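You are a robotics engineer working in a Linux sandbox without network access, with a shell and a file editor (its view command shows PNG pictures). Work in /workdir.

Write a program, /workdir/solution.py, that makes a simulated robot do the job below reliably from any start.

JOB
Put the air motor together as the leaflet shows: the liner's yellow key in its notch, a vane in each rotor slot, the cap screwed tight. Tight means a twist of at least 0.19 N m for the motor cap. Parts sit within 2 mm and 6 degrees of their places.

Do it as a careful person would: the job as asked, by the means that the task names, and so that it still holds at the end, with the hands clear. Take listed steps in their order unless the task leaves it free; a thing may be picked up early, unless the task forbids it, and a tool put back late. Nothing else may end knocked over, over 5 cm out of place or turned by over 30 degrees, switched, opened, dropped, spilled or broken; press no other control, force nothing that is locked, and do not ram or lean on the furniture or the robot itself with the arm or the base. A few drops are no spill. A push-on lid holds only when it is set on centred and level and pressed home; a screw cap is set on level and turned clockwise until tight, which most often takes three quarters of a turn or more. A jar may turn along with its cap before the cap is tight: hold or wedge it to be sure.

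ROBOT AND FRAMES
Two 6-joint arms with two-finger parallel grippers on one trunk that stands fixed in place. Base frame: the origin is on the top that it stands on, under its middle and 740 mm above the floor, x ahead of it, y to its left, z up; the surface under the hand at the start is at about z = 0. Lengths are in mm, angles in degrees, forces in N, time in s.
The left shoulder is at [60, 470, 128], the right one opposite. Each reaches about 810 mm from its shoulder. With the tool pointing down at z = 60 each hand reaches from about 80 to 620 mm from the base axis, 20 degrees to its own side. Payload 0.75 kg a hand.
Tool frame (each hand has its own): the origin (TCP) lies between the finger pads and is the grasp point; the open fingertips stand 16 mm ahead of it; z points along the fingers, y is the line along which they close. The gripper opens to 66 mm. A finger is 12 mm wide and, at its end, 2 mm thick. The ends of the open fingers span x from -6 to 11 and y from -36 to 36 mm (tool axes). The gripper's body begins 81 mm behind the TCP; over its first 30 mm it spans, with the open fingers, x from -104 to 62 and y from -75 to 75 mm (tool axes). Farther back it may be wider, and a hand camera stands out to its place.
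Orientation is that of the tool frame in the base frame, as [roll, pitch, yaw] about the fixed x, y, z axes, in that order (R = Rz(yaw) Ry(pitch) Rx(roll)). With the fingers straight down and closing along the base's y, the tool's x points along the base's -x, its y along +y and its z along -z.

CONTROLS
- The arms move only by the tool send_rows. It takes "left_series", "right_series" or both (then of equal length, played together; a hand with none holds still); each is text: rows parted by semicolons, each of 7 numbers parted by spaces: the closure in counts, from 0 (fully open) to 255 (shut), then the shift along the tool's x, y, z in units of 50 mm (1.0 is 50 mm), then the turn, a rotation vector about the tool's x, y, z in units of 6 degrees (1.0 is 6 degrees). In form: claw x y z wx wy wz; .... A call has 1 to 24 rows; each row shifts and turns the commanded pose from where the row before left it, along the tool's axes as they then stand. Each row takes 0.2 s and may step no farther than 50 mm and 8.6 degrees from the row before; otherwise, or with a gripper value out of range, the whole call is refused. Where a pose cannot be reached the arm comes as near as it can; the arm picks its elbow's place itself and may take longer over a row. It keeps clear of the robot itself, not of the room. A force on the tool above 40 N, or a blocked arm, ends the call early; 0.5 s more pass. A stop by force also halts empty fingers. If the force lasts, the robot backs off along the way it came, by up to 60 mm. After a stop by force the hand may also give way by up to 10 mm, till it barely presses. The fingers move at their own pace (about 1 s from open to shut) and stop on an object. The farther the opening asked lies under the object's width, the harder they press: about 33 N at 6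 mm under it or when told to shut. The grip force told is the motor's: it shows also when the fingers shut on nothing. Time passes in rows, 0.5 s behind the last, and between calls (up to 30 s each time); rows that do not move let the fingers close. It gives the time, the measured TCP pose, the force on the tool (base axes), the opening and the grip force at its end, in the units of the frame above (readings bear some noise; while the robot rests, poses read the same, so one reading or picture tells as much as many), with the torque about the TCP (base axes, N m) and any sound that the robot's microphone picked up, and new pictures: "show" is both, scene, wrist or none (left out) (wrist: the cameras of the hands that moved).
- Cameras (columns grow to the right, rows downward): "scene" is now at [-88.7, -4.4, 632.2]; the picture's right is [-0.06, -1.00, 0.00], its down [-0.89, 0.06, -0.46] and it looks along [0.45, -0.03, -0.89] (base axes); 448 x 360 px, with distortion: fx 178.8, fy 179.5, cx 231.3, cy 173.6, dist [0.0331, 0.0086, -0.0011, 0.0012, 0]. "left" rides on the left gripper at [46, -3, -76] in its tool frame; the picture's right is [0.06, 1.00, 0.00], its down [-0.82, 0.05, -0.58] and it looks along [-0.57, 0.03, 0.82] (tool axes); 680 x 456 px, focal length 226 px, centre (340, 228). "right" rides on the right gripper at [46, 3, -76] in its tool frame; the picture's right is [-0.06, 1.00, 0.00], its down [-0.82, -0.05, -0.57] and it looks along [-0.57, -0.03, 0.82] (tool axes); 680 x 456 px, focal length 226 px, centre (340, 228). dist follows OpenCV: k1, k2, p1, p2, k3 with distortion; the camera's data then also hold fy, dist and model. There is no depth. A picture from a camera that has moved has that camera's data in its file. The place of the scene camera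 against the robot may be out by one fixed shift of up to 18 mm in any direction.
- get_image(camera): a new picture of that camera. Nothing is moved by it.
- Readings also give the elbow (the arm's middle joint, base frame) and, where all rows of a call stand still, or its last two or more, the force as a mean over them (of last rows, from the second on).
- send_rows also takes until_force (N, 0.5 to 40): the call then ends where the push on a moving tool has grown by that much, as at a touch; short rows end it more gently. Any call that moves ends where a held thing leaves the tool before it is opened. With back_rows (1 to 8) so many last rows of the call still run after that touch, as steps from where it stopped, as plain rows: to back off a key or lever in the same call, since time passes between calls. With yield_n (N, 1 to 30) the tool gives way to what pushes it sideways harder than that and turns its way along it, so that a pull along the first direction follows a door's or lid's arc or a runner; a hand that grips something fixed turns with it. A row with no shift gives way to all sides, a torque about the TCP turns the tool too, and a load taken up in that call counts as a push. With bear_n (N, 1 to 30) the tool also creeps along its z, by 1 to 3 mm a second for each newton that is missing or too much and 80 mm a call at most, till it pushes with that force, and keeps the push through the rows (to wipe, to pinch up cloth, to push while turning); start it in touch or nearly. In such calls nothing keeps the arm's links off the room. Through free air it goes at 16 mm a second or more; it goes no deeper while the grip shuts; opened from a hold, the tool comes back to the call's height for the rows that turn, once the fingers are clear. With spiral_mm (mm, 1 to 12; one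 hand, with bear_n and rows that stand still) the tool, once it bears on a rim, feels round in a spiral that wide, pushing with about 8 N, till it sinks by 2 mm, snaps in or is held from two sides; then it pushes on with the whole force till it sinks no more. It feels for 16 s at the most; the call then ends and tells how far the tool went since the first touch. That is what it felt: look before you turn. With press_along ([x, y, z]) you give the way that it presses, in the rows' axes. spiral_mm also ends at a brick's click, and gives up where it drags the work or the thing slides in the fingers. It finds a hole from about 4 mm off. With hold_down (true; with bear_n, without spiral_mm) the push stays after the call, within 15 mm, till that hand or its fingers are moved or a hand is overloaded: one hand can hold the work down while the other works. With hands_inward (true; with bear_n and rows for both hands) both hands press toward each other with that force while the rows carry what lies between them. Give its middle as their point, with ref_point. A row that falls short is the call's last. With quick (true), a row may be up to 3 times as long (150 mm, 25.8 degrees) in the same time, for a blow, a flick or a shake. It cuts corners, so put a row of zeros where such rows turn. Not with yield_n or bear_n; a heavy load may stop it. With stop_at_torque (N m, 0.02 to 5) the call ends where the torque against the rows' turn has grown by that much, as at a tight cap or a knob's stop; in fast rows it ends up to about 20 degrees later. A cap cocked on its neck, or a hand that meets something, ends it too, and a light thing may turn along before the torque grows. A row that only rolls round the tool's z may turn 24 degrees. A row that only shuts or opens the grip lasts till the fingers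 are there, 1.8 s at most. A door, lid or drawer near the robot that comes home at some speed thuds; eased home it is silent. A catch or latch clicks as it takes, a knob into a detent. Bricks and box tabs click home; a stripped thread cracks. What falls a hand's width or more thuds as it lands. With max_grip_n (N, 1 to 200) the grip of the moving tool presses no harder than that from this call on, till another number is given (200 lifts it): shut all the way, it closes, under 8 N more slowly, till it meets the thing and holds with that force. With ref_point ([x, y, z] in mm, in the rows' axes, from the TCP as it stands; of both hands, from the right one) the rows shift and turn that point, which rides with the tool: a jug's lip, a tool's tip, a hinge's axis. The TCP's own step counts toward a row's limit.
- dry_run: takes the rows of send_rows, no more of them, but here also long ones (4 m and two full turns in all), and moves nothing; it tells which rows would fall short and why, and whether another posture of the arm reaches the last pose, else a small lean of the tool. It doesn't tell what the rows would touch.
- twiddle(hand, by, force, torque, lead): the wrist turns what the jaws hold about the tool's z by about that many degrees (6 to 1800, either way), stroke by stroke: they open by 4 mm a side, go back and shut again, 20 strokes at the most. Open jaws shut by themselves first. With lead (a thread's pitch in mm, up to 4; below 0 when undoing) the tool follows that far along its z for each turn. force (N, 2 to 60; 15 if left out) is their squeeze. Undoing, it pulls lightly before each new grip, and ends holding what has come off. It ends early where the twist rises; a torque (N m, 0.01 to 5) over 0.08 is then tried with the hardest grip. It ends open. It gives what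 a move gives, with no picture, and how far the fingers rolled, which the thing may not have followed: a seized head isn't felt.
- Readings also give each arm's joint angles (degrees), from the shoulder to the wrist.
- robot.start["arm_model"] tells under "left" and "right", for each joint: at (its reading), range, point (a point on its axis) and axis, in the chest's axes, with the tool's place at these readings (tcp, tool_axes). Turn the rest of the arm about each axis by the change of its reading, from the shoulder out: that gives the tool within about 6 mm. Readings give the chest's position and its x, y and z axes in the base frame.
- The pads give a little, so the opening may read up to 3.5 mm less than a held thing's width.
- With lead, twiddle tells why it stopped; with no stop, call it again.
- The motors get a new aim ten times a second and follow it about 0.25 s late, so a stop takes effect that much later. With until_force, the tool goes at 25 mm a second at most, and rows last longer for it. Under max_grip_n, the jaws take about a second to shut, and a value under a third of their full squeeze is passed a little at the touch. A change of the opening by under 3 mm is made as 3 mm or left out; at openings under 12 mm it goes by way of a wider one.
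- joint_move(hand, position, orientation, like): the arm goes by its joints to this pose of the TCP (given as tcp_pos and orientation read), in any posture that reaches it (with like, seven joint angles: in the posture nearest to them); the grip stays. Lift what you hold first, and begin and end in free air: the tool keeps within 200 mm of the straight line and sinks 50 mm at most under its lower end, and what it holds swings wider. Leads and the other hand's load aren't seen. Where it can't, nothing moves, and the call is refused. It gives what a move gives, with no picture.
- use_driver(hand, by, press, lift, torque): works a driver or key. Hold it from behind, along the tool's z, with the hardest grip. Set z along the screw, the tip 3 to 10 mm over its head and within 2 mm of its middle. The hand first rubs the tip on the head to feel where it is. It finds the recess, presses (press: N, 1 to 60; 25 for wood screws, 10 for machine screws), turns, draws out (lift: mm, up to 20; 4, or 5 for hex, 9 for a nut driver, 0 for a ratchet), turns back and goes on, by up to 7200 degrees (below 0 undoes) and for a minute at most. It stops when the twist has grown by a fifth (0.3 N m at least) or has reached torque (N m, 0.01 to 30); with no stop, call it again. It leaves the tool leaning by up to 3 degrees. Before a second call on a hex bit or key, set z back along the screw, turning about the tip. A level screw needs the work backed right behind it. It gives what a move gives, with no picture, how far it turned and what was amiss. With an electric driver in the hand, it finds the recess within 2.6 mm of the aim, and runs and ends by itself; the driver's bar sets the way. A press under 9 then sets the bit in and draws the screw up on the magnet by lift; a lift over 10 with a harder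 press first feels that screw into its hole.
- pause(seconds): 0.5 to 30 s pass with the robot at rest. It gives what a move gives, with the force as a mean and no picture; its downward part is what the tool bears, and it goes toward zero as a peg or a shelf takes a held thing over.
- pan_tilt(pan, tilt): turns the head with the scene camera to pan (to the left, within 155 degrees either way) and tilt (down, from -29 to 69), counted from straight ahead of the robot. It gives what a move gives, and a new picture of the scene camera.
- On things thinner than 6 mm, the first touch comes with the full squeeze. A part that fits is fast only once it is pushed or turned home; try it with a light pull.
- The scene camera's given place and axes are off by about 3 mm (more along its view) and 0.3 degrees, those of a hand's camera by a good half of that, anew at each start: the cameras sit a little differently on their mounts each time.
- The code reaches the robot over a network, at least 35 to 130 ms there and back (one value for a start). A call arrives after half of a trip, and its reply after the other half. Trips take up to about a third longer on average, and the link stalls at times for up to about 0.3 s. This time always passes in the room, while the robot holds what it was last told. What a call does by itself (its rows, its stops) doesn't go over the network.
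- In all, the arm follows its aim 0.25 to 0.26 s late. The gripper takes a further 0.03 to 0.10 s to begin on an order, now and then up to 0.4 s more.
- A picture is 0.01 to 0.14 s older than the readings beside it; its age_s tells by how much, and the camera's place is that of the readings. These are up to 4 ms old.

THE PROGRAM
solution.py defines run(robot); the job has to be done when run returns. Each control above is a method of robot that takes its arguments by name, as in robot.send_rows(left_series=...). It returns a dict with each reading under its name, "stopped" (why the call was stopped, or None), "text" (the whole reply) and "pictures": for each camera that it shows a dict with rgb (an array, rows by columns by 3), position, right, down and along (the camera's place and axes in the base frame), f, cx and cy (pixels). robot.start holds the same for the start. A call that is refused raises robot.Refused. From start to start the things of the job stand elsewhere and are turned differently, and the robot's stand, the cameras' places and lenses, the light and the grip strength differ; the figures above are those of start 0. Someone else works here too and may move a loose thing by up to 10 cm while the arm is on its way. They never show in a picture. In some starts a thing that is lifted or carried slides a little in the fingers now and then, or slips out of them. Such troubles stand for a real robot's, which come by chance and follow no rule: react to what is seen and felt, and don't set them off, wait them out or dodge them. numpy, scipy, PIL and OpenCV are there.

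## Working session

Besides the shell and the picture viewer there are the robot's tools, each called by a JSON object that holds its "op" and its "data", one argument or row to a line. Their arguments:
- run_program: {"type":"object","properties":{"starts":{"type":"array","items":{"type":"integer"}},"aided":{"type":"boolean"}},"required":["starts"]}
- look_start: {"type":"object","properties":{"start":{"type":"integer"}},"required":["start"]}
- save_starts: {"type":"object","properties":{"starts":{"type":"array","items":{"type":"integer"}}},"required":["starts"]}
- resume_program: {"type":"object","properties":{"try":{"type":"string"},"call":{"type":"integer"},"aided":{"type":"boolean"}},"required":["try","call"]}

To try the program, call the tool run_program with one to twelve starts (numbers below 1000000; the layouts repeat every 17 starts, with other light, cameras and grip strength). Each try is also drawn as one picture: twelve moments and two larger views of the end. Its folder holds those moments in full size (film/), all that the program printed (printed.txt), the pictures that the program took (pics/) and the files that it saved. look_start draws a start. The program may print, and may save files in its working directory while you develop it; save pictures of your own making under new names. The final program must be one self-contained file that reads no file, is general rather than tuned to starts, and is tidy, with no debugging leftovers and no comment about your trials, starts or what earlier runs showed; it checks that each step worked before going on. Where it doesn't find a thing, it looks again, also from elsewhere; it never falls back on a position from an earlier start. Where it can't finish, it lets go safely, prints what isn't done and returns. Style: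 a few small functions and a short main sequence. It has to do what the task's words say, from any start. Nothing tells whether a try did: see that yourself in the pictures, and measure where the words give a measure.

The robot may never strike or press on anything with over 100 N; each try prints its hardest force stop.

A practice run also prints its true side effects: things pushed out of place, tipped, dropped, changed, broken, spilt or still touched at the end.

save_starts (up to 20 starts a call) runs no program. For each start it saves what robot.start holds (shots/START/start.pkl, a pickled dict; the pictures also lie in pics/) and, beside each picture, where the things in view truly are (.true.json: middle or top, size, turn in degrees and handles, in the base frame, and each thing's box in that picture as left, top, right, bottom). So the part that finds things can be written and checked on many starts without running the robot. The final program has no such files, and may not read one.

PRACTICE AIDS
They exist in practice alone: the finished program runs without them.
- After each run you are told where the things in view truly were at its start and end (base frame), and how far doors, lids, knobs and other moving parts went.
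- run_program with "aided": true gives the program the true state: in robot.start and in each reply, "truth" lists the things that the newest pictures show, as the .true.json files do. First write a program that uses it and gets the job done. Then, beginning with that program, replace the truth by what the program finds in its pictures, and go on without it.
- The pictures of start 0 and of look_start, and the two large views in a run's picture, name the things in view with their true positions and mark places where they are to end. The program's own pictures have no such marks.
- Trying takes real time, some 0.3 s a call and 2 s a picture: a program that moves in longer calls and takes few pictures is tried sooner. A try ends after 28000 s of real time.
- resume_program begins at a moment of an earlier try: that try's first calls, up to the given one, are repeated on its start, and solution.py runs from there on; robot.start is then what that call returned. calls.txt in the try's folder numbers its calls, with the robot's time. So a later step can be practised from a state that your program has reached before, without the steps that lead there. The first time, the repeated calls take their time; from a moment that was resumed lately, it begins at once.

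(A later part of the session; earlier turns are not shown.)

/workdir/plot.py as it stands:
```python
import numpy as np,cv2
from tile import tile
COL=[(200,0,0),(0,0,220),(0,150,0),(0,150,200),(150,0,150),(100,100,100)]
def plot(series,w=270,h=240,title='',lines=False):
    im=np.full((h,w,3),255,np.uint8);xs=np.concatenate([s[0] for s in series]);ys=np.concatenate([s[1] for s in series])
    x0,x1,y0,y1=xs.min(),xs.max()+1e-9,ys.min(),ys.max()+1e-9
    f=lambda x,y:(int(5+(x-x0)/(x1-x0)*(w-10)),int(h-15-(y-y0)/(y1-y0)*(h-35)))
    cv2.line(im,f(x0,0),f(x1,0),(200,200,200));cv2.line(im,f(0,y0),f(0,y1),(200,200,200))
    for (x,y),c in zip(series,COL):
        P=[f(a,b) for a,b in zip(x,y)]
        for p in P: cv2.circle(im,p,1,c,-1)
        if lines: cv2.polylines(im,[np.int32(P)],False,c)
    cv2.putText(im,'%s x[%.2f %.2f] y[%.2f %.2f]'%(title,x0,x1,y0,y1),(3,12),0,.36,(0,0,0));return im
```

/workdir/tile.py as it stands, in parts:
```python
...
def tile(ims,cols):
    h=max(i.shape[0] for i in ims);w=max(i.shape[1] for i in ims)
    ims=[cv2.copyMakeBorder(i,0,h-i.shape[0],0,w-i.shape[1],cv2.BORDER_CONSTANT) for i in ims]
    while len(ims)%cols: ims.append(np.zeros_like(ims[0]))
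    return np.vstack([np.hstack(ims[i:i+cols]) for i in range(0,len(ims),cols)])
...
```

View /workdir/view/a.png

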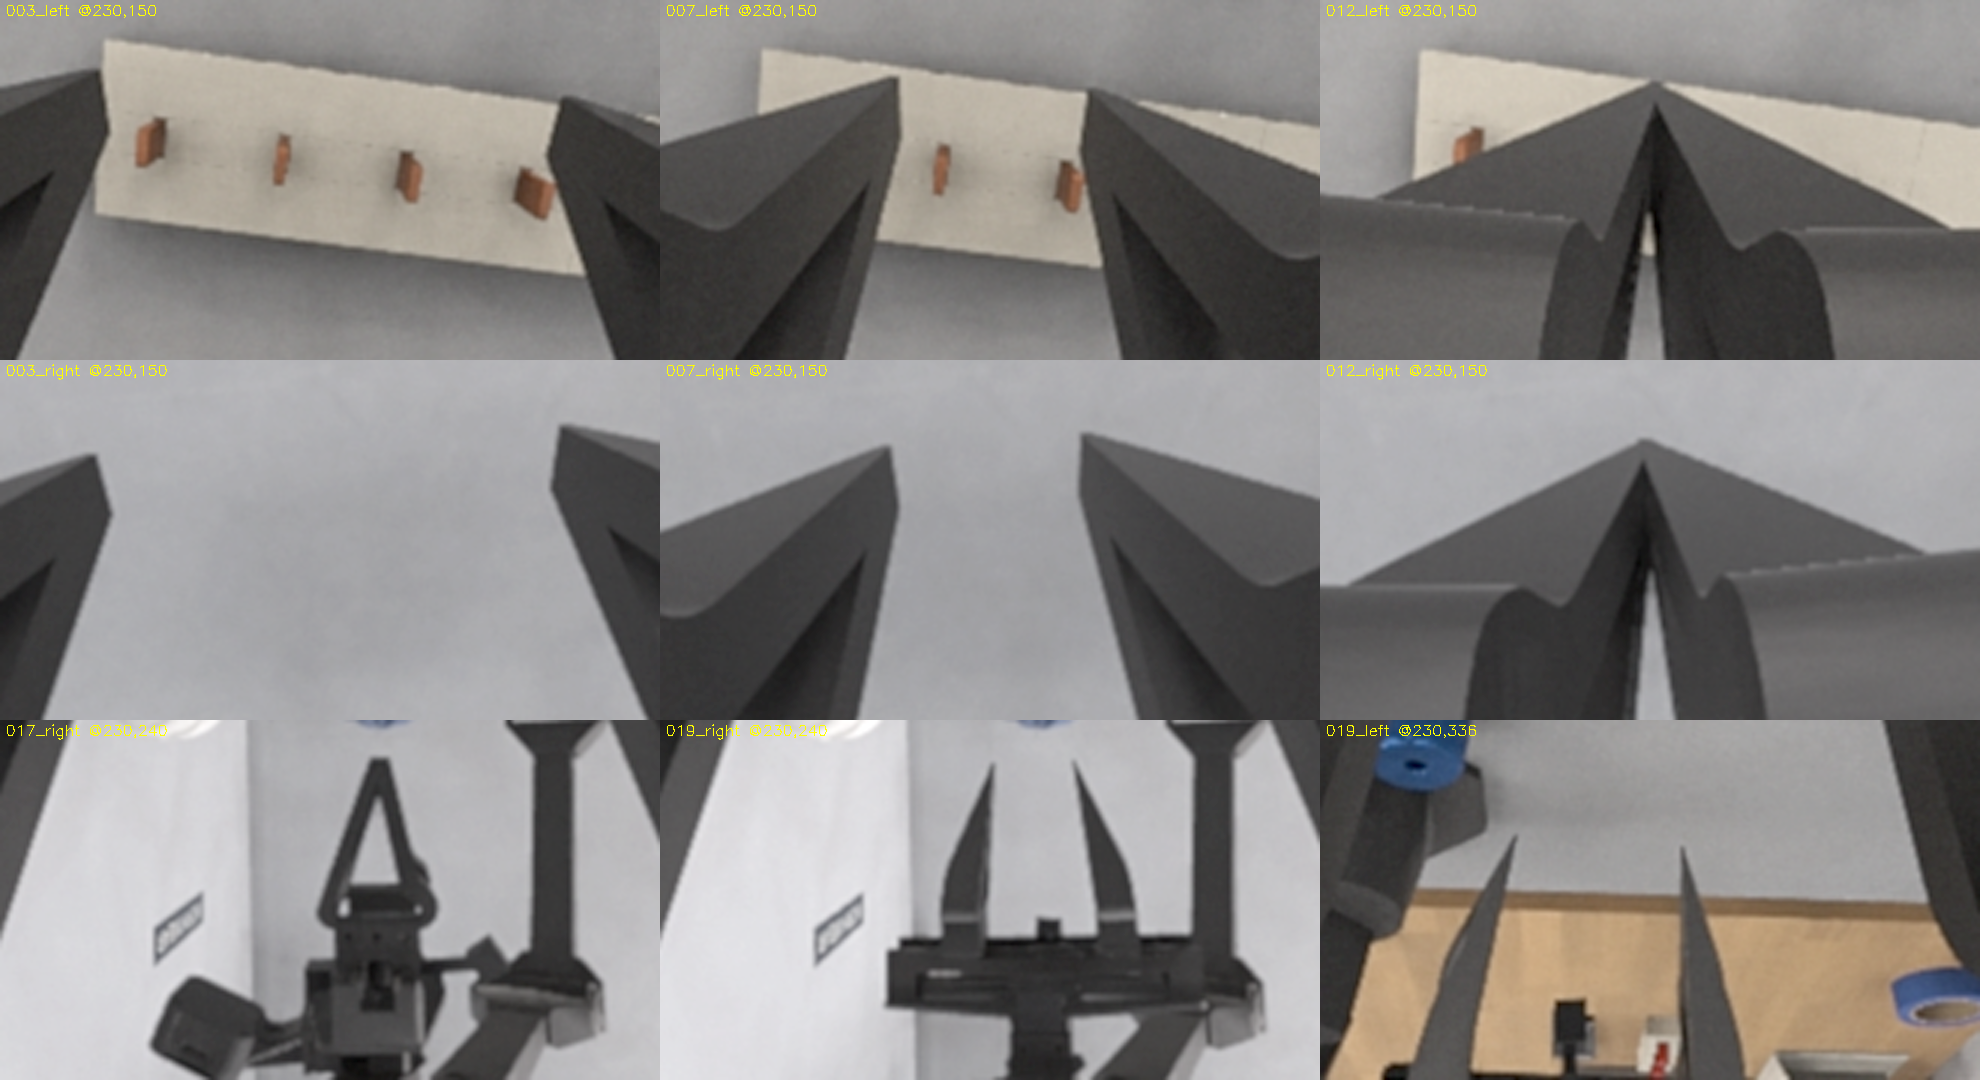

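```bash
cd /workdir; mkdir -p src dev; cat > src/00_head.py <<'E'
"""Puts the air motor together: rotor, liner, four vanes, end plate, cap.

Lengths are in mm and angles in radians. Poses are 4 x 4 matrices in the work frame: the base
frame, tied to the bolted housing, against which each arm and its camera are calibrated first.
"""
import cv2
import numpy as np
from scipy.optimize import least_squares, nnls
from scipy.spatial.transform import Rotation

DEG = np.pi / 180
inv, norm = np.linalg.inv, np.linalg.norm


class Trouble(Exception):
    """A step did not work out."""


# ------------------------------------------------------------------ poses

def turn(axis, angle):
    """The pose, or stack of poses, turned about the x (0), y (1) or z (2) axis."""
    angle = np.asarray(angle, float)
    pose = np.tile(np.eye(4), angle.shape + (1, 1))
    i, j = (axis + 1) % 3, (axis + 2) % 3
    pose[..., i, i] = pose[..., j, j] = np.cos(angle)
    pose[..., j, i], pose[..., i, j] = np.sin(angle), -np.sin(angle)
    return pose


def shift(x=0.0, y=0.0, z=0.0):
    place = np.stack(np.broadcast_arrays(x, y, z), -1)
    pose = np.tile(np.eye(4), place.shape[:-1] + (1, 1))
    pose[..., :3, 3] = place
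    return pose


def carry(pose, points):
    """Points given in a pose's frame, in the frame around it."""
    return points @ np.swapaxes(pose[..., :3, :3], -1, -2) + pose[..., None, :3, 3]


def nudged(pose, step):
    """The pose shifted by step[:3] and turned about its origin by step[3:], in outer axes."""
    new = pose.copy()
    new[:3, :3] = cv2.Rodrigues(np.array(step[3:], float))[0] @ pose[:3, :3]
    new[:3, 3] += step[:3]
    return new


def gap(goal, pose):
    """The step that nudges the pose onto the goal."""
    twist = Rotation.from_matrix(goal[:3, :3] @ pose[:3, :3].T).as_rotvec()
    return np.r_[goal[:3, 3] - pose[:3, 3], twist]


def wrapped(angle, period=2 * np.pi):
    return (angle + period / 2) % period - period / 2


def heading(pose):
    return np.arctan2(pose[..., 1, 0], pose[..., 0, 0])


def tilt(pose):
    return np.arccos(np.clip(pose[..., 2, 2], -1, 1))


def downward(yaw, lean=0.0):
    """Fingers down, the camera behind them as seen along yaw, the fingers leaning forward."""
    return turn(2, yaw) @ turn(1, np.pi - np.asarray(lean))


E
cat > dev/kin.py <<'E'
import sys,pickle;sys.path.insert(0,'.')
exec(open('src/00_head.py').read())
np.set_printoptions(precision=3,suppress=True,linewidth=200)
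start,LL,RL=pickle.load(open('runs/006_start3/log.pkl','rb'))
D=[]
for s in range(17):
    d=pickle.load(open(f'shots/{s}/start.pkl','rb'));print(s,d['chest position'],d['arm_model']['left']['point'][1],d['head pan, tilt'],d['left_tcp_pos'],d['right_tcp_pos'])
for h,L in (('left',LL),('right',RL)):
    for e in L:
        r=e['r'];sg=-1 if h=='left' else 1
        q=np.radians(r[h+'_joint angles'])[[0,1,3,4,5,6]]*[sg,1,1,sg,1,sg]
        T=shift(*r[h+'_tcp_pos']);T[:3,:3]=Rotation.from_euler('xyz',r[h+'_orientation'],degrees=True).as_matrix();D.append((sg,q,T))
def fk(q,x,sg):
    return shift(x[0],-sg*x[1],x[2])@turn(2,q[0])@turn(1,q[1])@shift(x[3],0,x[4])@turn(1,q[2])@shift(0,0,x[5])@turn(2,q[3])@turn(1,q[4])@turn(2,q[5])@shift(x[6],x[7],x[8])
f=lambda x:np.concatenate([gap(T,fk(q,x,sg))*[1,1,1,300,300,300] for sg,q,T in D])
o=least_squares(f,[60,470,128,60,300,300,0,0,200]);print(o.x,o.fun.reshape(-1,6).std(0),o.fun.reshape(-1,6).mean(0))
E
python3 dev/kin.py
```

```text
0 [0.0, -0.1, 128.0] [60.0, 470.0, 0.0] [-3.6, 62.9] [308.8, 173.2, 243.5] [333.2, -117.8, 243.3]
1 [0.1, -0.0, 128.0] [60.0, 470.0, 0.0] [14.0, 55.7] [382.7, 353.2, 284.0] [396.0, -469.7, 204.7]
2 [-0.2, -0.1, 128.0] [60.0, 470.0, 0.0] [-3.2, 62.5] [334.8, 116.4, 242.0] [301.4, -185.5, 243.8]
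3 [-0.2, 0.0, 128.1] [60.0, 470.0, 0.0] [-2.0, 67.8] [363.9, 322.1, 243.9] [396.2, -469.8, 238.4]
4 [-0.0, -0.2, 128.1] [60.0, 470.0, 0.0] [-13.9, 60.0] [334.8, 116.2, 273.1] [329.6, -130.3, 270.9]
5 [-0.2, -0.1, 127.9] [60.0, 470.0, 0.0] [-11.6, 68.7] [307.0, 408.6, 349.2] [395.9, -470.3, 204.6]
6 [0.1, 0.1, 128.0] [60.0, 470.0, 0.0] [-7.8, 53.2] [363.3, 256.2, 243.7] [281.1, -71.9, 268.8]
7 [0.2, 0.0, 128.0] [60.0, 470.0, 0.0] [-11.9, 63.2] [334.4, 117.9, 242.6] [329.1, -131.6, 242.9]
8 [-0.0, -0.1, 128.1] [60.0, 470.0, 0.0] [-4.1, 63.5] [267.9, 373.6, 351.9] [395.7, -470.3, 204.7]
9 [0.1, 0.0, 127.9] [60.0, 470.0, 0.0] [2.5, 60.3] [315.4, 161.7, 243.3] [328.4, -133.7, 242.8]
10 [0.1, 0.1, 128.0] [60.0, 470.0, 0.0] [7.6, 68.8] [309.7, 348.0, 274.4] [396.2, -469.9, 204.5]
11 [-0.0, -0.1, 128.0] [60.0, 470.0, 0.0] [3.6, 63.6] [381.8, 278.0, 243.6] [285.0, -55.1, 268.4]
12 [-0.2, -0.2, 128.0] [60.0, 470.0, 0.0] [5.4, 55.4] [284.4, 388.6, 313.1] [395.7, -470.3, 204.3]
13 [-0.1, 0.1, 128.0] [60.0, 470.0, 0.0] [14.9, 53.7] [290.9, 203.0, 299.9] [288.9, -26.5, 241.6]
14 [0.1, 0.1, 127.9] [60.0, 470.0, 0.0] [6.7, 62.9] [316.3, 274.5, 244.8] [289.7, -20.0, 241.7]
15 [0.0, 0.1, 128.2] [60.0, 470.0, 0.0] [-20.5, 61.2] [339.4, 101.9, 242.2] [312.5, -168.4, 291.8]
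16 [-0.1, -0.0, 128.0] [60.0, 470.0, 0.0] [-11.8, 57.4] [325.6, 140.2, 243.2] [316.8, -158.4, 243.0]
[ 59.977 470.023 128.092  59.52  299.976 300.075  -0.033   0.039 199.779] [0.224 0.191 0.307 0.364 0.272 0.328] [ 0.    -0.029  0.    -0.014 -0.08   0.072]
```

```bash
cd /workdir; cat > src/10_arm.py <<'E'
# ------------------------------------------------------------------ arms

ELBOW, FOREARM, HAND = (59.55, 0.0, 300.0), 300.0, 199.8
LOWEST = np.array([-150, -95, 22, -110, 14, -168]) * DEG
HIGHEST = np.array([150, 66, 165, 110, 122, 168]) * DEG
RUN_UP = np.array([0.7, 3.0, 2.4, 1.2, 1.6, 1.0]) * DEG  # more than each joint's play
OPEN = 66.1


class Arm:
    """One arm: its kinematics, its calibration and its moves."""

    def __init__(self, robot, side):
        self.robot, self.side, self.reading = robot, side, robot.start
        self.sign = 1 if side == "left" else -1
        self.shoulder = np.add(robot.start["chest position"], robot.start["arm_model"][side]["point"][1])
        self.bias = np.zeros(12)  # joint offsets, shift of the base, turn of the camera
        self.mount = self.given_mount(robot.start["pictures"][side])
        self.sightings = []
        self.claw = 0
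        self.aim = self.joints()

    def given_mount(self, picture):
        return inv(self.read_pose()) @ camera_pose(picture)

    def links(self, q):
        """The poses of elbow, wrist and tool for one set of joint angles or a stack of them."""
        q = np.moveaxis(q, -1, 0)
        elbow = shift(*self.shoulder) @ turn(2, q[0]) @ turn(1, q[1]) @ shift(*ELBOW) @ turn(1, q[2])
        wrist = elbow @ shift(z=FOREARM) @ turn(2, q[3]) @ turn(1, q[4])
        return elbow, wrist, wrist @ turn(2, q[5]) @ shift(z=HAND)

    def angles(self, pose):
        """The joint angles that read as this pose; NaN out of reach."""
        x, y, z = np.moveaxis(pose[..., :3, 3] - HAND * pose[..., :3, 2] - self.shoulder, -1, 0)
        upper, bend = norm(ELBOW), np.arctan2(ELBOW[0], ELBOW[2])
        with np.errstate(invalid="ignore"):
            fold = np.arccos((x * x + y * y + z * z - upper ** 2 - FOREARM ** 2) / (2 * upper * FOREARM))
        rise = np.arctan2(np.hypot(x, y), z) - np.arctan2(FOREARM * np.sin(fold), upper + FOREARM * np.cos(fold))
        swing = np.arctan2(y, x)
        rest = turn(1, -rise - fold) @ turn(2, -swing) @ pose
        return np.stack([swing, rise - bend, fold + bend, np.arctan2(rest[..., 1, 2], rest[..., 0, 2]),
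                         tilt(rest), np.arctan2(rest[..., 2, 1], -rest[..., 2, 0])], -1)

    def read_pose(self):
        pose = shift(*self.reading[self.side + "_tcp_pos"])
        pose[:3, :3] = Rotation.from_euler("xyz", self.reading[self.side + "_orientation"], True).as_matrix()
        return pose

    def joints(self):
        return self.angles(self.read_pose())

    def width(self):
        return self.reading[self.side + "_gripper_width"]

    def tool(self, q=None, bias=None):
        """Where the tool truly is."""
        q = self.joints() if q is None else q
        bias = self.bias if bias is None else bias
        return shift(*bias[6:9]) @ self.links(q + bias[:6])[2]

    def camera(self, q=None, bias=None):
        bias = self.bias if bias is None else bias
        return self.tool(q, bias) @ nudged(np.eye(4), np.r_[0, 0, 0, bias[9:]]) @ self.mount

    def solve(self, pose):
        """The joint angles that truly put the tool at this pose."""
        return self.angles(shift(*-self.bias[6:9]) @ pose) - self.bias[:6]

    def swing(self, q):
        """Goes to these joint angles, all joints together."""
        pose = self.links(q)[2]
        like = np.insert(q * [-self.sign, 1, 1, -self.sign, 1, -self.sign], 2, 0) / DEG
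        self.reading = self.robot.joint_move(
            hand=self.side, position=pose[:3, 3].tolist(), like=like.tolist(),
            orientation=Rotation.from_matrix(pose[:3, :3]).as_euler("xyz", True).tolist())
        self.aim = q
        self.check_stop()

    def play(self, aims, **options):
        """Sends one row for each set of joint angles."""
        poses = self.links(np.array([self.aim, *aims]))[2]
        steps = [gap(step, np.eye(4)) for step in inv(poses[:-1]) @ poses[1:]]
        rows = [" ".join(f"{v:.5f}" for v in (self.claw, *step[:3] / 50, *step[3:] / (6 * DEG))) for step in steps]
        self.reading = self.robot.send_rows(**{self.side + "_series": ";".join(rows)}, **options)
        self.aim = aims[-1]
        self.check_stop()

    def check_stop(self):
        if self.reading["stopped"]:
            self.aim = self.joints()
            raise Trouble(f"the {self.side} arm was stopped: {self.reading['stopped']}")

    def grip(self, width):
        self.claw = round(255 * np.clip(1 - width / OPEN, 0, 1))
        self.play([self.aim])

    def slide(self, move, pace=10.0):
        """Moves the tool's aim by this vector, in rows of this length."""
        rows = int(np.clip(np.ceil(norm(move) / pace), 1, 24))
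        way = np.outer(np.arange(1, rows + 1) / rows, move)
        aims = self.solve(shift(*way.T) @ self.tool()) + self.aim - self.joints()
        if not np.isfinite(aims).all():
            raise Trouble(f"the {self.side} arm can't reach that far")
        self.play(aims)

    def jacobian(self, q, point):
        pose = self.tool(q) @ point
        return np.column_stack([gap(self.tool(q + d) @ point, pose) for d in np.eye(6) * 1e-4]) / 1e-4

    def run_up(self, goal, height):
        """Joint angles over the goal from which every joint reaches it by turning one way."""
        end = self.solve(goal)
        way = end - self.solve(shift(z=height) @ goal)
        sideways = self.jacobian(end, np.eye(4))[:2]
        sense = np.where(way < 0, -1, 1)
        sense[0] = -sense[3] * np.sign(sideways[:, 0] @ sideways[:, 3])
        return end - sense * np.maximum(np.abs(way), RUN_UP), sense

    def close_in(self, goal, sense, point=np.eye(4), within=0.4):
        """Eases a point of the tool onto its goal. No joint turns back, so their play stays out."""
        weight = np.array([1, 1, 0.5, 40, 40, 40])
        for _ in range(14):
            error = gap(goal @ point, self.tool() @ point)
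            trace('close', error, self)
            if norm(error[:2]) < within and error[2] > -1.0 and norm(error[3:]) < 1.2 * DEG:
                return True
            jacobian = self.jacobian(self.joints(), point) * sense * weight[:, None]
            wanted = error * weight * (0.6 if norm(error[:3]) > 2 else 0.8)
            step = nnls(np.vstack([jacobian, 20 * np.eye(6)]), np.r_[wanted, np.zeros(6)])[0]
            self.play([self.aim + sense * step])
        return False


def camera_pose(picture):
    pose = shift(*picture["position"])
    axes = np.column_stack([picture["right"], picture["down"], picture["along"]])
    pose[:3, :3] = Rotation.from_matrix(axes).as_matrix()
    return pose


E
cat > dev/t1.py <<'E'
import pickle,time
np.set_printoptions(precision=2,suppress=True,linewidth=200)
def trace(tag,e,arm):
    print(tag,arm.reading['clock'],e[:3],e[3:]/DEG,'lag',(arm.aim-arm.joints())/DEG)
def run(robot):
    for side in ('left','right'):
        A=Arm(robot,side);s=A.sign
        for p,yaw,lean in (((300,60,150),0,0),((300,250,110),0,0),((280,-60,150),-50,25)):
            G=shift(p[0],p[1]*s,p[2])@downward(yaw*s*DEG,lean*DEG)
            t=time.time()
            A.swing(A.solve(shift(z=80)@G));c=A.reading['clock']
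            print('swing',time.time()-t,c)
            q,sense=A.run_up(G,30);A.swing(q);print(side,p,sense)
            print(A.close_in(G,sense))
            for k in range(3):
                A.slide([0,0,-3],3);trace('slide',gap(G,A.tool()),A)
        A.swing(A.solve(shift(330,400*s,250)@downward(0)))
E
cat src/00_head.py src/10_arm.py dev/t1.py > solution.py
```

```text
(no output)
```

{"op": "run_program", "data": {
  "starts": [3]
}}

```text
start 3: the program ran to its end; ended at 78 s after 82 calls; force stops 0; side effects: none; picture: runs/010_start3/film.png
truly, at the start (base frame, mm): slotted rotor middle [165.0, 287.0, 27.0], turned -98.0 degrees; rotor vane middle [274.0, 266.0, 21.0], turned -4.0 degrees; rotor vane middle [271.0, 230.0, 21.0], turned -4.0 degrees; rotor vane middle [268.0, 194.0, 21.0], turned -4.0 degrees; cylinder liner middle [423.0, 28.0, 17.0], turned 101.0 degrees; brass end plate middle [424.0, -190.0, 5.0], turned 179.0 degrees; motor cap middle [132.0, -346.0, 22.0], turned 150.0 degrees; vane block middle [272.0, 246.0, 8.0], turned -94.0 degrees; torch middle [665.0, -470.0, 22.0], turned -105.0 degrees; leaflet middle [635.0, 95.0, 133.0], turned -86.0 degrees; notebook middle [625.0, 480.0, 7.0], turned -84.0 degrees
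truly, at the end (base frame, mm): slotted rotor middle [165.0, 287.0, 27.0], turned -98.0 degrees; rotor vane middle [274.0, 266.0, 21.0], turned -4.0 degrees; rotor vane middle [271.0, 230.0, 21.0], turned -4.0 degrees; rotor vane middle [268.0, 194.0, 21.0], turned -4.0 degrees; cylinder liner middle [423.0, 28.0, 17.0], turned 101.0 degrees; brass end plate middle [424.0, -190.0, 5.0], turned 179.0 degrees; motor cap middle [132.0, -346.0, 22.0], turned 150.0 degrees; vane block middle [272.0, 246.0, 8.0], turned -94.0 degrees; notebook middle [625.0, 480.0, 7.0], turned -84.0 degrees; torch middle [665.0, -470.0, 22.0], turned -105.0 degrees
.3] lag [ 0.25 -0.2  -0.34 -0.14  0.03  0.08]
close 51.7 [-0.1 -0.3  1.2] [0.2 0.2 0.3] lag [ 0.23 -0.18 -0.42 -0.14  0.11 -0.01]
True
slide 52.5 [-0.2 -1.   2.1] [0.1 0.3 0.3] lag [ 0.18 -0.18 -0.03 -0.1  -0.15 -0.06]
slide 53.3 [-0.3 -1.3  4.2] [0.  0.4 0.3] lag [ 0.16 -0.12  0.06 -0.07 -0.15 -0.09]
slide 54.2 [-0.4 -1.7  8.1] [0.  0.4 0.3] lag [ 0.14 -0.23  0.05 -0.07 -0.04 -0.1 ]
swing 1.0256056785583496 55.6
right (300, 250, 110) [ 1  1  1 -1 -1  1]
close 56.6 [  0.6  -0.2 -34.9] [-0.8 -0.4  0. ] lag [-0.27 -0.49  0.42  0.3  -0.67 -0.31]
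close 57.5 [  0.9   0.7 -15.5] [-0.5 -0.6  0. ] lag [-0.08  0.05  0.    0.01 -0.14 -0.09]
close 58.3 [ 0.7  0.2 -6.9] [-0.4 -0.8  0. ] lag [ 0.09  0.16 -0.03 -0.38 -0.13  0.16]
close 59.1 [-0.5  0.7 -2.7] [ 0.2 -0.5 -0. ] lag [ 0.07  0.02  0.11 -0.03 -0.28 -0.05]
close 60.0 [ 0.4  0.3 -0.8] [ 0.2 -0.5 -0. ] lag [ 0.03 -0.01  0.07 -0.08 -0.35 -0.1 ]
close 60.8 [ 0.6  0.4 -0.5] [ 0.2 -0.6 -0. ] lag [ 0.11 -0.04  0.17 -0.26 -0.69  0.03]
close 61.6 [-0.4 -0.1  1.2] [ 0.  -0.2 -0. ] lag [ 0.16 -0.1  -0.04 -0.27 -0.22  0.06]
close 62.5 [-0.1 -0.1  1.7] [ 0.2 -0.2 -0. ] lag [ 0.09 -0.18 -0.03 -0.17 -0.26 -0.06]
True
slide 63.3 [-0.6 -0.8  3.8] [ 0.1 -0.1 -0. ] lag [ 0.07 -0.17  0.15 -0.18 -0.31 -0.08]
slide 64.2 [-0.4 -0.6  5.9] [ 0.1 -0.1 -0. ] lag [ 0.07 -0.05  0.19 -0.18 -0.47 -0.08]
slide 65.0 [-0.4 -0.6  9. ] [ 0.1 -0.   0. ] lag [ 0.03 -0.01  0.12 -0.11 -0.37 -0.16]
swing 1.3085670471191406 67.1
right (280, -60, 150) [ 1  1  1 -1 -1  1]
close 68.1 [ -3.3   1.4 -28.7] [ 0.16 -0.73  0.29] lag [-0.1  -2.89  0.41 -0.06 -0.46  0.43]
close 69.0 [ -2.4   2.3 -22.5] [-0.15 -0.95  0.82] lag [ 0.15 -1.75  0.32 -0.33 -0.41 -0.09]
close 69.8 [ -2.1   1.7 -17.6] [-0.08 -0.41  0.43] lag [ 0.24 -1.01  0.47 -0.19 -0.49 -0.07]
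close 70.6 [ -0.8   1.5 -11.1] [-0.02 -0.34  0.07] lag [ 0.31 -0.4   0.09 -0.3  -0.17  0.08]
close 71.4 [ 0.   0.5 -5.3] [ 0.5  -0.18 -0.22] lag [ 0.22 -0.47  0.37 -0.15 -0.52  0.26]
close 72.3 [ 0.1 -0.1 -2.3] [ 0.5  -0.18 -0.32] lag [ 0.21 -0.5   0.44 -0.19 -0.52  0.48]
close 73.2 [0.2 0.6 1.3] [ 0.58 -0.25 -0.02] lag [ 0.19 -0.52  0.08 -0.09 -0.32  0.25]
close 74.0 [ 0.1 -0.1  2.2] [ 0.31 -0.26  0.2 ] lag [ 0.24 -0.55 -0.1  -0.25 -0.09  0.09]
True
slide 74.8 [0.4 0.  5.1] [ 0.23 -0.19  0.2 ] lag [ 0.19 -0.45 -0.29 -0.18  0.08  0.01]
slide 75.7 [ 0.4 -0.7  6. ] [ 0.09 -0.2   0.26] lag [ 0.18 -0.46  0.11 -0.23 -0.19 -0.02]
slide 76.5 [ 0.5 -0.2  9.1] [ 0.15 -0.13  0.2 ] lag [ 0.16 -0.36 -0.07 -0.15 -0.13  0.01]
```

```bash
cd /workdir; cat runs/010_start3/printed.txt
```

```text
swing 0.6739106178283691 1.5
left (300, 60, 150) [-1  1  1  1 -1  1]
close 2.7 [ -0.6  -0.8 -32.6] [ 0.51 -0.89 -1.5 ] lag [ 0.16 -2.62  0.36 -0.17 -0.45 -0.03]
close 3.5 [ -0.6  -1.8 -21.8] [ 0.31 -0.9  -1.1 ] lag [-0.15 -1.61  0.36  0.25 -0.46  0.06]
close 4.3 [ -1.2  -1.5 -16.4] [ 0.3 -0.4 -0.5] lag [-0.31 -0.84  0.56  0.27 -0.55 -0.09]
close 5.2 [ 0.1 -1.4 -9.8] [ 0.  -0.1 -0.2] lag [-0.22 -0.26  0.24  0.09 -0.38 -0.  ]
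close 6.0 [-0.6 -0.  -3.8] [ 0.1 -0.1 -0.2] lag [-0.29 -0.2   0.1   0.18  0.02  0.03]
close 7.0 [ 0.1 -1.1  0. ] [-0.2 -0.2  0. ] lag [-0.32 -0.11 -0.34  0.18  0.21 -0.09]
close 7.8 [ 0.6 -0.7  1.2] [-0.4 -0.3  0.1] lag [-0.29 -0.32 -0.24  0.18 -0.13 -0.11]
close 8.6 [ 1.  -0.3  2.3] [-0.5 -0.3  0.1] lag [-0.2  -0.44 -0.26  0.17 -0.29 -0.02]
close 9.4 [ 0.4 -0.   3.2] [-0.6 -0.2  0. ] lag [-0.19 -0.61 -0.16  0.15 -0.39  0.11]
True
slide 10.3 [-0.7  2.   3.8] [-0.1  0.2 -0. ] lag [-0.14 -0.57  0.24  0.05 -0.19  0.17]
slide 11.1 [-0.3  2.2  6.1] [-0.   0.3  0. ] lag [-0.08 -0.45  0.17  0.02 -0.12  0.24]
slide 11.9 [0.2 1.9 9.7] [-0.1  0.2 -0. ] lag [-0.06 -0.45  0.07  0.05 -0.14  0.25]
swing 1.0223360061645508 13.6
left (300, 250, 110) [-1  1  1  1 -1 -1]
close 14.8 [  0.    1.  -35.5] [ 1.1 -0.5  0.2] lag [ 0.12 -0.56  0.62  0.01 -0.68 -0.12]
close 15.6 [  0.9  -1.5 -16.7] [ 0.7 -0.6  0.3] lag [-0.16  0.27  0.05  0.26 -0.2  -0.6 ]
close 16.4 [ 0.3 -1.  -7.2] [ 0.1 -0.7 -0.3] lag [-0.19  0.25  0.14  0.2  -0.36 -0.07]
close 17.3 [-0.1  0.  -2. ] [-0.3 -0.4  0.2] lag [ 0.01  0.05  0.17 -0.11 -0.26 -0.05]
close 18.2 [-0.1 -0.4 -1.2] [-0.3 -0.4  0.1] lag [-0.05  0.03  0.26 -0.11 -0.47 -0.11]
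close 19.1 [ 0.2 -0.2  0.1] [-0.4 -0.5  0.1] lag [-0.03 -0.14  0.39 -0.11 -0.73 -0.15]
True
slide 19.9 [ 0.5 -0.5  3.3] [-0.4 -0.5  0.1] lag [-0.04 -0.08  0.27 -0.11 -0.68 -0.15]
slide 20.7 [ 0.2 -0.2  6.7] [-0.3 -0.4  0.1] lag [-0.04 -0.1   0.22 -0.11 -0.46 -0.15]
slide 21.6 [-0.1 -0.1  9.6] [-0.4 -0.5  0.1] lag [-0.06 -0.23  0.39 -0.11 -0.64 -0.17]
swing 1.2874350547790527 23.7
left (280, -60, 150) [-1  1  1  1 -1 -1]
close 24.7 [ -2.6  -1.4 -28.7] [-0.09 -0.67 -0.39] lag [ 0.2  -2.77  0.19 -0.08 -0.3  -0.18]
close 25.8 [ -2.2  -2.8 -17.5] [-0.16 -0.73 -0.39] lag [-0.06 -1.75 -0.6   0.11  0.33 -0.12]
close 26.6 [ -3.   -2.1 -16.2] [ 0.07 -0.54 -0.49] lag [-0.31 -1.14 -0.06  0.22 -0.15 -0.09]
close 27.5 [ -0.2  -0.9 -13.4] [ 0.16 -0.34 -0.13] lag [-0.22 -0.49  0.01  0.24 -0.23 -0.07]
close 28.4 [-0.4 -0.  -8.2] [ 0.1  -0.27  0.03] lag [-0.27 -0.27  0.07  0.33 -0.1  -0.19]
close 29.2 [ 0.7  0.2 -1.4] [-0.56 -0.11 -0.13] lag [-0.05 -0.51  0.14 -0.12 -0.28  0.26]
close 30.0 [ 0.7  0.5 -1.2] [-0.42 -0.12  0.02] lag [-0.07 -0.47  0.25  0.19 -0.34 -0.01]
close 30.9 [ 1.1 -0.2  1.4] [-0.63 -0.18 -0.03] lag [-0.05 -0.51  0.06  0.35 -0.33 -0.05]
close 31.7 [-0.6 -0.7  1.2] [-0.83  0.37 -0.08] lag [-0.03 -0.54  0.09 -0.02 -0.52 -0.07]
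close 32.5 [ 0.1 -0.7  1.5] [-0.73  0.1  -0.05] lag [-0.12 -0.49 -0.02  0.3  -0.59 -0.38]
close 33.4 [-0.3 -0.6  1.6] [-0.71  0.23 -0.09] lag [-0.12 -0.5  -0.04  0.16 -0.72 -0.42]
close 34.2 [-0.7  1.6  1.6] [-0.08  0.41 -0.17] lag [-0.12 -0.56 -0.11  0.08 -0.12 -0.29]
close 35.0 [-0.6  1.5  1.9] [-0.08  0.41 -0.17] lag [-0.12 -0.54 -0.11  0.07 -0.05 -0.28]
close 35.9 [-0.5  0.9  5.1] [-0.23  0.28 -0.17] lag [-0.16 -0.61 -0.48  0.13  0.28 -0.27]
False
slide 37.5 [-0.4  1.2  6.4] [-0.16  0.34 -0.17] lag [-0.23 -0.56 -0.27  0.43  0.1  -0.47]
slide 38.4 [-0.3  1.2  6.8] [-0.27  0.48 -0.25] lag [-0.14 -0.53  0.19  0.23 -0.47 -0.37]
slide 39.2 [-0.5  1.3  9.6] [-0.2   0.54 -0.35] lag [-0.13 -0.51  0.17  0.13 -0.4  -0.21]
swing 1.4517614841461182 43.1
right (300, 60, 150) [ 1  1  1 -1 -1  1]
close 44.1 [ -0.4   1.  -33.2] [-0.5 -0.8 -0.5] lag [-0.2  -2.54  0.36  0.26 -0.5  -0.02]
close 45.0 [ -0.1   1.5 -20.3] [-0.5 -0.8 -0.2] lag [ 0.03 -1.42 -0.15 -0.15  0.08  0.11]
close 45.8 [ -0.7   2.3 -16.5] [-0.1 -0.3 -0.2] lag [ 0.11 -0.68  0.24  0.07 -0.51  0.2 ]
close 46.6 [-0.5  1.3 -9.9] [-0.3 -0.1 -0.2] lag [ 0.18 -0.05 -0.15  0.03 -0.02  0.33]
close 47.5 [-0.5  0.4 -3.7] [ 0.1 -0.4 -0.2] lag [ 0.26 -0.24  0.08 -0.11 -0.22  0.49]
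close 48.3 [ 0.2  0.6 -0.7] [ 0.2 -0.4 -0.2] lag [ 0.27 -0.17 -0.19 -0.18 -0.08  0.59]
close 49.1 [0.5 0.2 0.6] [ 0.2 -0.3  0.3] lag [ 0.25 -0.2  -0.29 -0.22 -0.05  0.18]
close 50.0 [0.7 0.1 0.9] [ 0.2 -0.3  0.3] lag [ 0.26 -0.2  -0.35 -0.4  -0.1   0.15]
close 50.8 [-0.8  0.   0.8] [0.2 0.2 0.3] lag [ 0.25 -0.2  -0.34 -0.14  0.03  0.08]
close 51.7 [-0.1 -0.3  1.2] [0.2 0.2 0.3] lag [ 0.23 -0.18 -0.42 -0.14  0.11 -0.01]
True
slide 52.5 [-0.2 -1.   2.1] [0.1 0.3 0.3] lag [ 0.18 -0.18 -0.03 -0.1  -0.15 -0.06]
slide 53.3 [-0.3 -1.3  4.2] [0.  0.4 0.3] lag [ 0.16 -0.12  0.06 -0.07 -0.15 -0.09]
slide 54.2 [-0.4 -1.7  8.1] [0.  0.4 0.3] lag [ 0.14 -0.23  0.05 -0.07 -0.04 -0.1 ]
swing 1.0256056785583496 55.6
right (300, 250, 110) [ 1  1  1 -1 -1  1]
close 56.6 [  0.6  -0.2 -34.9] [-0.8 -0.4  0. ] lag [-0.27 -0.49  0.42  0.3  -0.67 -0.31]
close 57.5 [  0.9   0.7 -15.5] [-0.5 -0.6  0. ] lag [-0.08  0.05  0.    0.01 -0.14 -0.09]
close 58.3 [ 0.7  0.2 -6.9] [-0.4 -0.8  0. ] lag [ 0.09  0.16 -0.03 -0.38 -0.13  0.16]
close 59.1 [-0.5  0.7 -2.7] [ 0.2 -0.5 -0. ] lag [ 0.07  0.02  0.11 -0.03 -0.28 -0.05]
close 60.0 [ 0.4  0.3 -0.8] [ 0.2 -0.5 -0. ] lag [ 0.03 -0.01  0.07 -0.08 -0.35 -0.1 ]
close 60.8 [ 0.6  0.4 -0.5] [ 0.2 -0.6 -0. ] lag [ 0.11 -0.04  0.17 -0.26 -0.69  0.03]
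close 61.6 [-0.4 -0.1  1.2] [ 0.  -0.2 -0. ] lag [ 0.16 -0.1  -0.04 -0.27 -0.22  0.06]
close 62.5 [-0.1 -0.1  1.7] [ 0.2 -0.2 -0. ] lag [ 0.09 -0.18 -0.03 -0.17 -0.26 -0.06]
True
slide 63.3 [-0.6 -0.8  3.8] [ 0.1 -0.1 -0. ] lag [ 0.07 -0.17  0.15 -0.18 -0.31 -0.08]
slide 64.2 [-0.4 -0.6  5.9] [ 0.1 -0.1 -0. ] lag [ 0.07 -0.05  0.19 -0.18 -0.47 -0.08]
slide 65.0 [-0.4 -0.6  9. ] [ 0.1 -0.   0. ] lag [ 0.03 -0.01  0.12 -0.11 -0.37 -0.16]
swing 1.3085670471191406 67.1
right (280, -60, 150) [ 1  1  1 -1 -1  1]
close 68.1 [ -3.3   1.4 -28.7] [ 0.16 -0.73  0.29] lag [-0.1  -2.89  0.41 -0.06 -0.46  0.43]
close 69.0 [ -2.4   2.3 -22.5] [-0.15 -0.95  0.82] lag [ 0.15 -1.75  0.32 -0.33 -0.41 -0.09]
close 69.8 [ -2.1   1.7 -17.6] [-0.08 -0.41  0.43] lag [ 0.24 -1.01  0.47 -0.19 -0.49 -0.07]
close 70.6 [ -0.8   1.5 -11.1] [-0.02 -0.34  0.07] lag [ 0.31 -0.4   0.09 -0.3  -0.17  0.08]
close 71.4 [ 0.   0.5 -5.3] [ 0.5  -0.18 -0.22] lag [ 0.22 -0.47  0.37 -0.15 -0.52  0.26]
close 72.3 [ 0.1 -0.1 -2.3] [ 0.5  -0.18 -0.32] lag [ 0.21 -0.5   0.44 -0.19 -0.52  0.48]
close 73.2 [0.2 0.6 1.3] [ 0.58 -0.25 -0.02] lag [ 0.19 -0.52  0.08 -0.09 -0.32  0.25]
close 74.0 [ 0.1 -0.1  2.2] [ 0.31 -0.26  0.2 ] lag [ 0.24 -0.55 -0.1  -0.25 -0.09  0.09]
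True
slide 74.8 [0.4 0.  5.1] [ 0.23 -0.19  0.2 ] lag [ 0.19 -0.45 -0.29 -0.18  0.08  0.01]
slide 75.7 [ 0.4 -0.7  6. ] [ 0.09 -0.2   0.26] lag [ 0.18 -0.46  0.11 -0.23 -0.19 -0.02]
slide 76.5 [ 0.5 -0.2  9.1] [ 0.15 -0.13  0.2 ] lag [ 0.16 -0.36 -0.07 -0.15 -0.13  0.01]
```

```bash
cd /workdir; tail -25 runs/008_start3/solution.py; head -70 runs/008_start3/printed.txt | cut -c1-170; tail -22 runs/005_start3/solution.py; cat sysid.py | head -30
```

```text
def campose(target,yaw,pitch,dist,row=90,col=340):
    R=down(yaw,pitch)
    ray=np.array([-0.57,0,0.82])+np.array([-0.82,0,-0.57])*(row-228)/226+np.array([0,1,0])*(col-340)/226; ray/=np.linalg.norm(ray)
    return np.array(target)-R@(np.array([46,0,-76])+ray*dist),R
def run(robot):
    L=Arm(robot,'left')
    p,R=np.array([295.,0,190]),down(-60,20)
    L.go(p+[0,0,40],R);L.go(p,R)
    for step,n,hold in ((0.01,1,0),(0.1,1,0),(.3,1,0),(1,1,0),(1,4,0),(1,1,3),(3,1,0),(3,6,0)):
        D=[];Q=[]
        for i in range(8):
            a=L.T()[:3,3];q=L.q();qc=L.qc
            L.go(L.C[:3,3]-[0,0,step],R,step=step/n*1.0001,hold=hold)
            D.append(L.T()[:3,3]-a+[0,0,step]);Q.append(np.degrees(L.qc-L.q()))
        print(step,n,hold,'dp sd',np.std(D,0),'mean',np.mean(D,0),'lag',np.mean(Q,0),'sd',np.std(Q,0))
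        if step in (.3,1) and n==1: print(np.array(Q).T)
    L.go(p,R);L.go(p-[0,0,20],R)
    for k in (dict(bear_n=2),dict(until_force=5)):
        D=[]
        for i in range(8):
            a=L.T()[:3,3]
            if 'bear_n' in k: L.play([L.C],press_along=[float(x) for x in L.C[:3,:3].T@[0,0,-1]],**k)
            else: L.go(L.C[:3,3]-[0,0,2],R,**k)
            D.append(L.T()[:3,3]-a)
        print(k,L.r['stopped'],np.array(D).T)
0.01 1 0 dp sd [0.05 0.08 0.38] mean [-0.06  0.09 -0.39] lag [-0.08 -0.71  1.15  0.47 -0.65 -0.05] sd [0.   0.03 0.13 0.   0.07 0.01]
0.1 1 0 dp sd [0.19 0.26 0.68] mean [-0.07  0.19 -0.48] lag [-0.06 -0.76  0.82  0.44 -0.61 -0.01] sd [0.02 0.01 0.23 0.03 0.05 0.06]
0.3 1 0 dp sd [0.12 0.21 0.07] mean [ 0.   -0.06  0.18] lag [-0.06 -0.73  0.58  0.4  -0.59  0.07] sd [0.01 0.02 0.08 0.01 0.08 0.01]
[[-0.03 -0.04 -0.06 -0.06 -0.07 -0.06 -0.07 -0.07]
 [-0.73 -0.72 -0.73 -0.73 -0.73 -0.71 -0.7  -0.77]
 [ 0.49  0.5   0.55  0.58  0.6   0.59  0.59  0.76]
 [ 0.38  0.39  0.39  0.39  0.41  0.41  0.41  0.4 ]
 [-0.59 -0.6  -0.65 -0.68 -0.5  -0.51 -0.52 -0.72]
 [ 0.1   0.09  0.07  0.08  0.06  0.07  0.06  0.07]]
1 1 0 dp sd [0.12 0.19 0.68] mean [-0.01  0.    0.25] lag [-0.11 -0.67  0.78  0.44 -0.7   0.01] sd [0.02 0.04 0.1  0.04 0.11 0.03]
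[[-0.09 -0.1  -0.1  -0.11 -0.13 -0.1  -0.13 -0.08]
 [-0.71 -0.67 -0.66 -0.69 -0.71 -0.57 -0.68 -0.66]
 [ 0.7   0.75  0.89  0.68  0.78  0.64  0.83  0.95]
 [ 0.42  0.43  0.43  0.43  0.43  0.43  0.54  0.41]
 [-0.62 -0.61 -0.76 -0.63 -0.7  -0.6  -0.79 -0.92]
 [ 0.04  0.02  0.03  0.01 -0.01  0.02 -0.05  0.05]]
1 4 0 dp sd [0.12 0.21 0.25] mean [-0.04  0.04  0.05] lag [-0.13 -0.53  0.74  0.47 -0.7   0.01] sd [0.02 0.06 0.05 0.05 0.06 0.04]
1 1 3 dp sd [0.18 0.22 0.82] mean [-0.04  0.04  0.04] lag [-0.14 -0.39  0.73  0.53 -0.82  0.02] sd [0.01 0.03 0.1  0.01 0.12 0.01]
[[-0.13 -0.12 -0.14 -0.15 -0.15 -0.15 -0.14 -0.15]
 [-0.42 -0.42 -0.39 -0.41 -0.35 -0.41 -0.37 -0.34]
 [ 0.71  0.82  0.63  0.82  0.86  0.7   0.76  0.55]
 [ 0.53  0.52  0.52  0.51  0.53  0.53  0.53  0.54]
 [-0.73 -0.84 -0.78 -1.04 -0.94 -0.72 -0.82 -0.65]
 [ 0.03  0.05  0.02  0.03  0.01  0.01  0.02 -0.  ]]
3 1 0 dp sd [0.27 0.24 0.75] mean [ 0.04 -0.03  0.9 ] lag [-0.13  0.05  0.71  0.5  -0.82 -0.05] sd [0.02 0.2  0.11 0.03 0.08 0.03]
3 6 0 dp sd [0.28 0.63 0.95] mean [-0.02  0.04 -0.31] lag [-0.11  0.28  0.55  0.49 -0.69  0.  ] sd [0.01 0.04 0.23 0.02 0.2  0.04]
{'bear_n': 2} None [[ 0.   0.   0.1  0.   0.1 -0.2  0.3 -0.1]
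 [-0.1 -0.1  0.  -0.1 -0.2  0.6  0.1  0. ]
 [-0.6 -0.5 -0.2 -0.4 -0.7 -1.3 -0.9 -0.5]]
{'until_force': 5} None [[-0.3 -0.2 -0.1  0.2 -0.2 -0.3  0.   0.5]
 [ 0.2  0.3  0.  -0.3  0.3  0.7 -0.2 -0.7]
 [-1.1 -2.1 -1.7 -1.4 -1.7 -2.1 -0.6 -0.2]]
        return s.r
    def show(s,tag=''):
        print(tag,'t',s.r['clock'],'lag',np.degrees(s.qc-s.q()),'dp',s.T()[:3,3]-s.C[:3,3],'F',s.r[s.h+'_force'],s.r[s.h+'_torque'],s.r['stopped'] or '')
def campose(target,yaw,pitch,dist,row=90,col=340):
    R=down(yaw,pitch)
    ray=np.array([-0.57,0,0.82])+np.array([-0.82,0,-0.57])*(row-228)/226+np.array([0,1,0])*(col-340)/226; ray/=np.linalg.norm(ray)
    return np.array(target)-R@(np.array([46,0,-76])+ray*dist),R
def run(robot):
    L=Arm(robot,'left')
    L.anchor([270,60,150],down(-50,15));L.show('anchor');print(L.r['text'][:60])
    L.goq(L.qc,hold=3);L.show('hold')
    L.anchor([270,60,147],down(-50,15));L.show('anchor')
    L.anchor([270,60,180],down(-50,15));L.show('anchor')
    L.anchor([270,60,150],down(-50,15));L.show('anchor')
    q0=L.qc.copy();qr=L.q()
    for j in range(6):
        print('joint',j)
        for a in [2,2.1,2.2,2.3,2.5,2.7,2,1.5,1,0.5,0,-0.5,-1,-1.1,-1.2,-1.3,-2,0,1,1.1,1.2,0]:
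            q=q0.copy();q[j]+=np.radians(a)
            L.goq(q)
            print('%5.2f'%a,np.degrees(L.q()-q0),L.r['left_force'],L.r['left_torque'])
    pickle.dump(L.log,open('log.pkl','wb'))
import pickle
from lib1 import *
from plot import *
start=pickle.load(open('shots/3/start.pkl','rb'));k=Kin(start,'left')
log=pickle.load(open('runs/005_start3/log.pkl','rb'))
Q=[];Qr=[];QC=[];TAU=[]
for e in log:
    r=e['r'];qr=np.radians(r['left_joint angles'])[J];q=k.ik(pose(r,'left'),qr);Jm=k.fk(q,True)[1]
    Q.append(q);Qr.append(qr);QC.append(e['qc']);TAU.append(Jm[:3].T@r['left_force']/1000+Jm[3:].T@r['left_torque'])
Q,Qr,QC=map(np.degrees,(Q,Qr,QC));TAU=np.array(TAU)
print((Q-Qr).mean(0),(Q-Qr).std(0))
n=np.arange(len(Q))
cv2.imwrite('view/a.png',tile([plot([((QC-Qr)[:,j],TAU[:,j])],title=str(j)) for j in range(6)]+[plot([(n,(QC-Qr)[:,j]),(n,TAU[:,j]*(1 if j<3 else 3))],lines=True) for j in range(6)],6))
```

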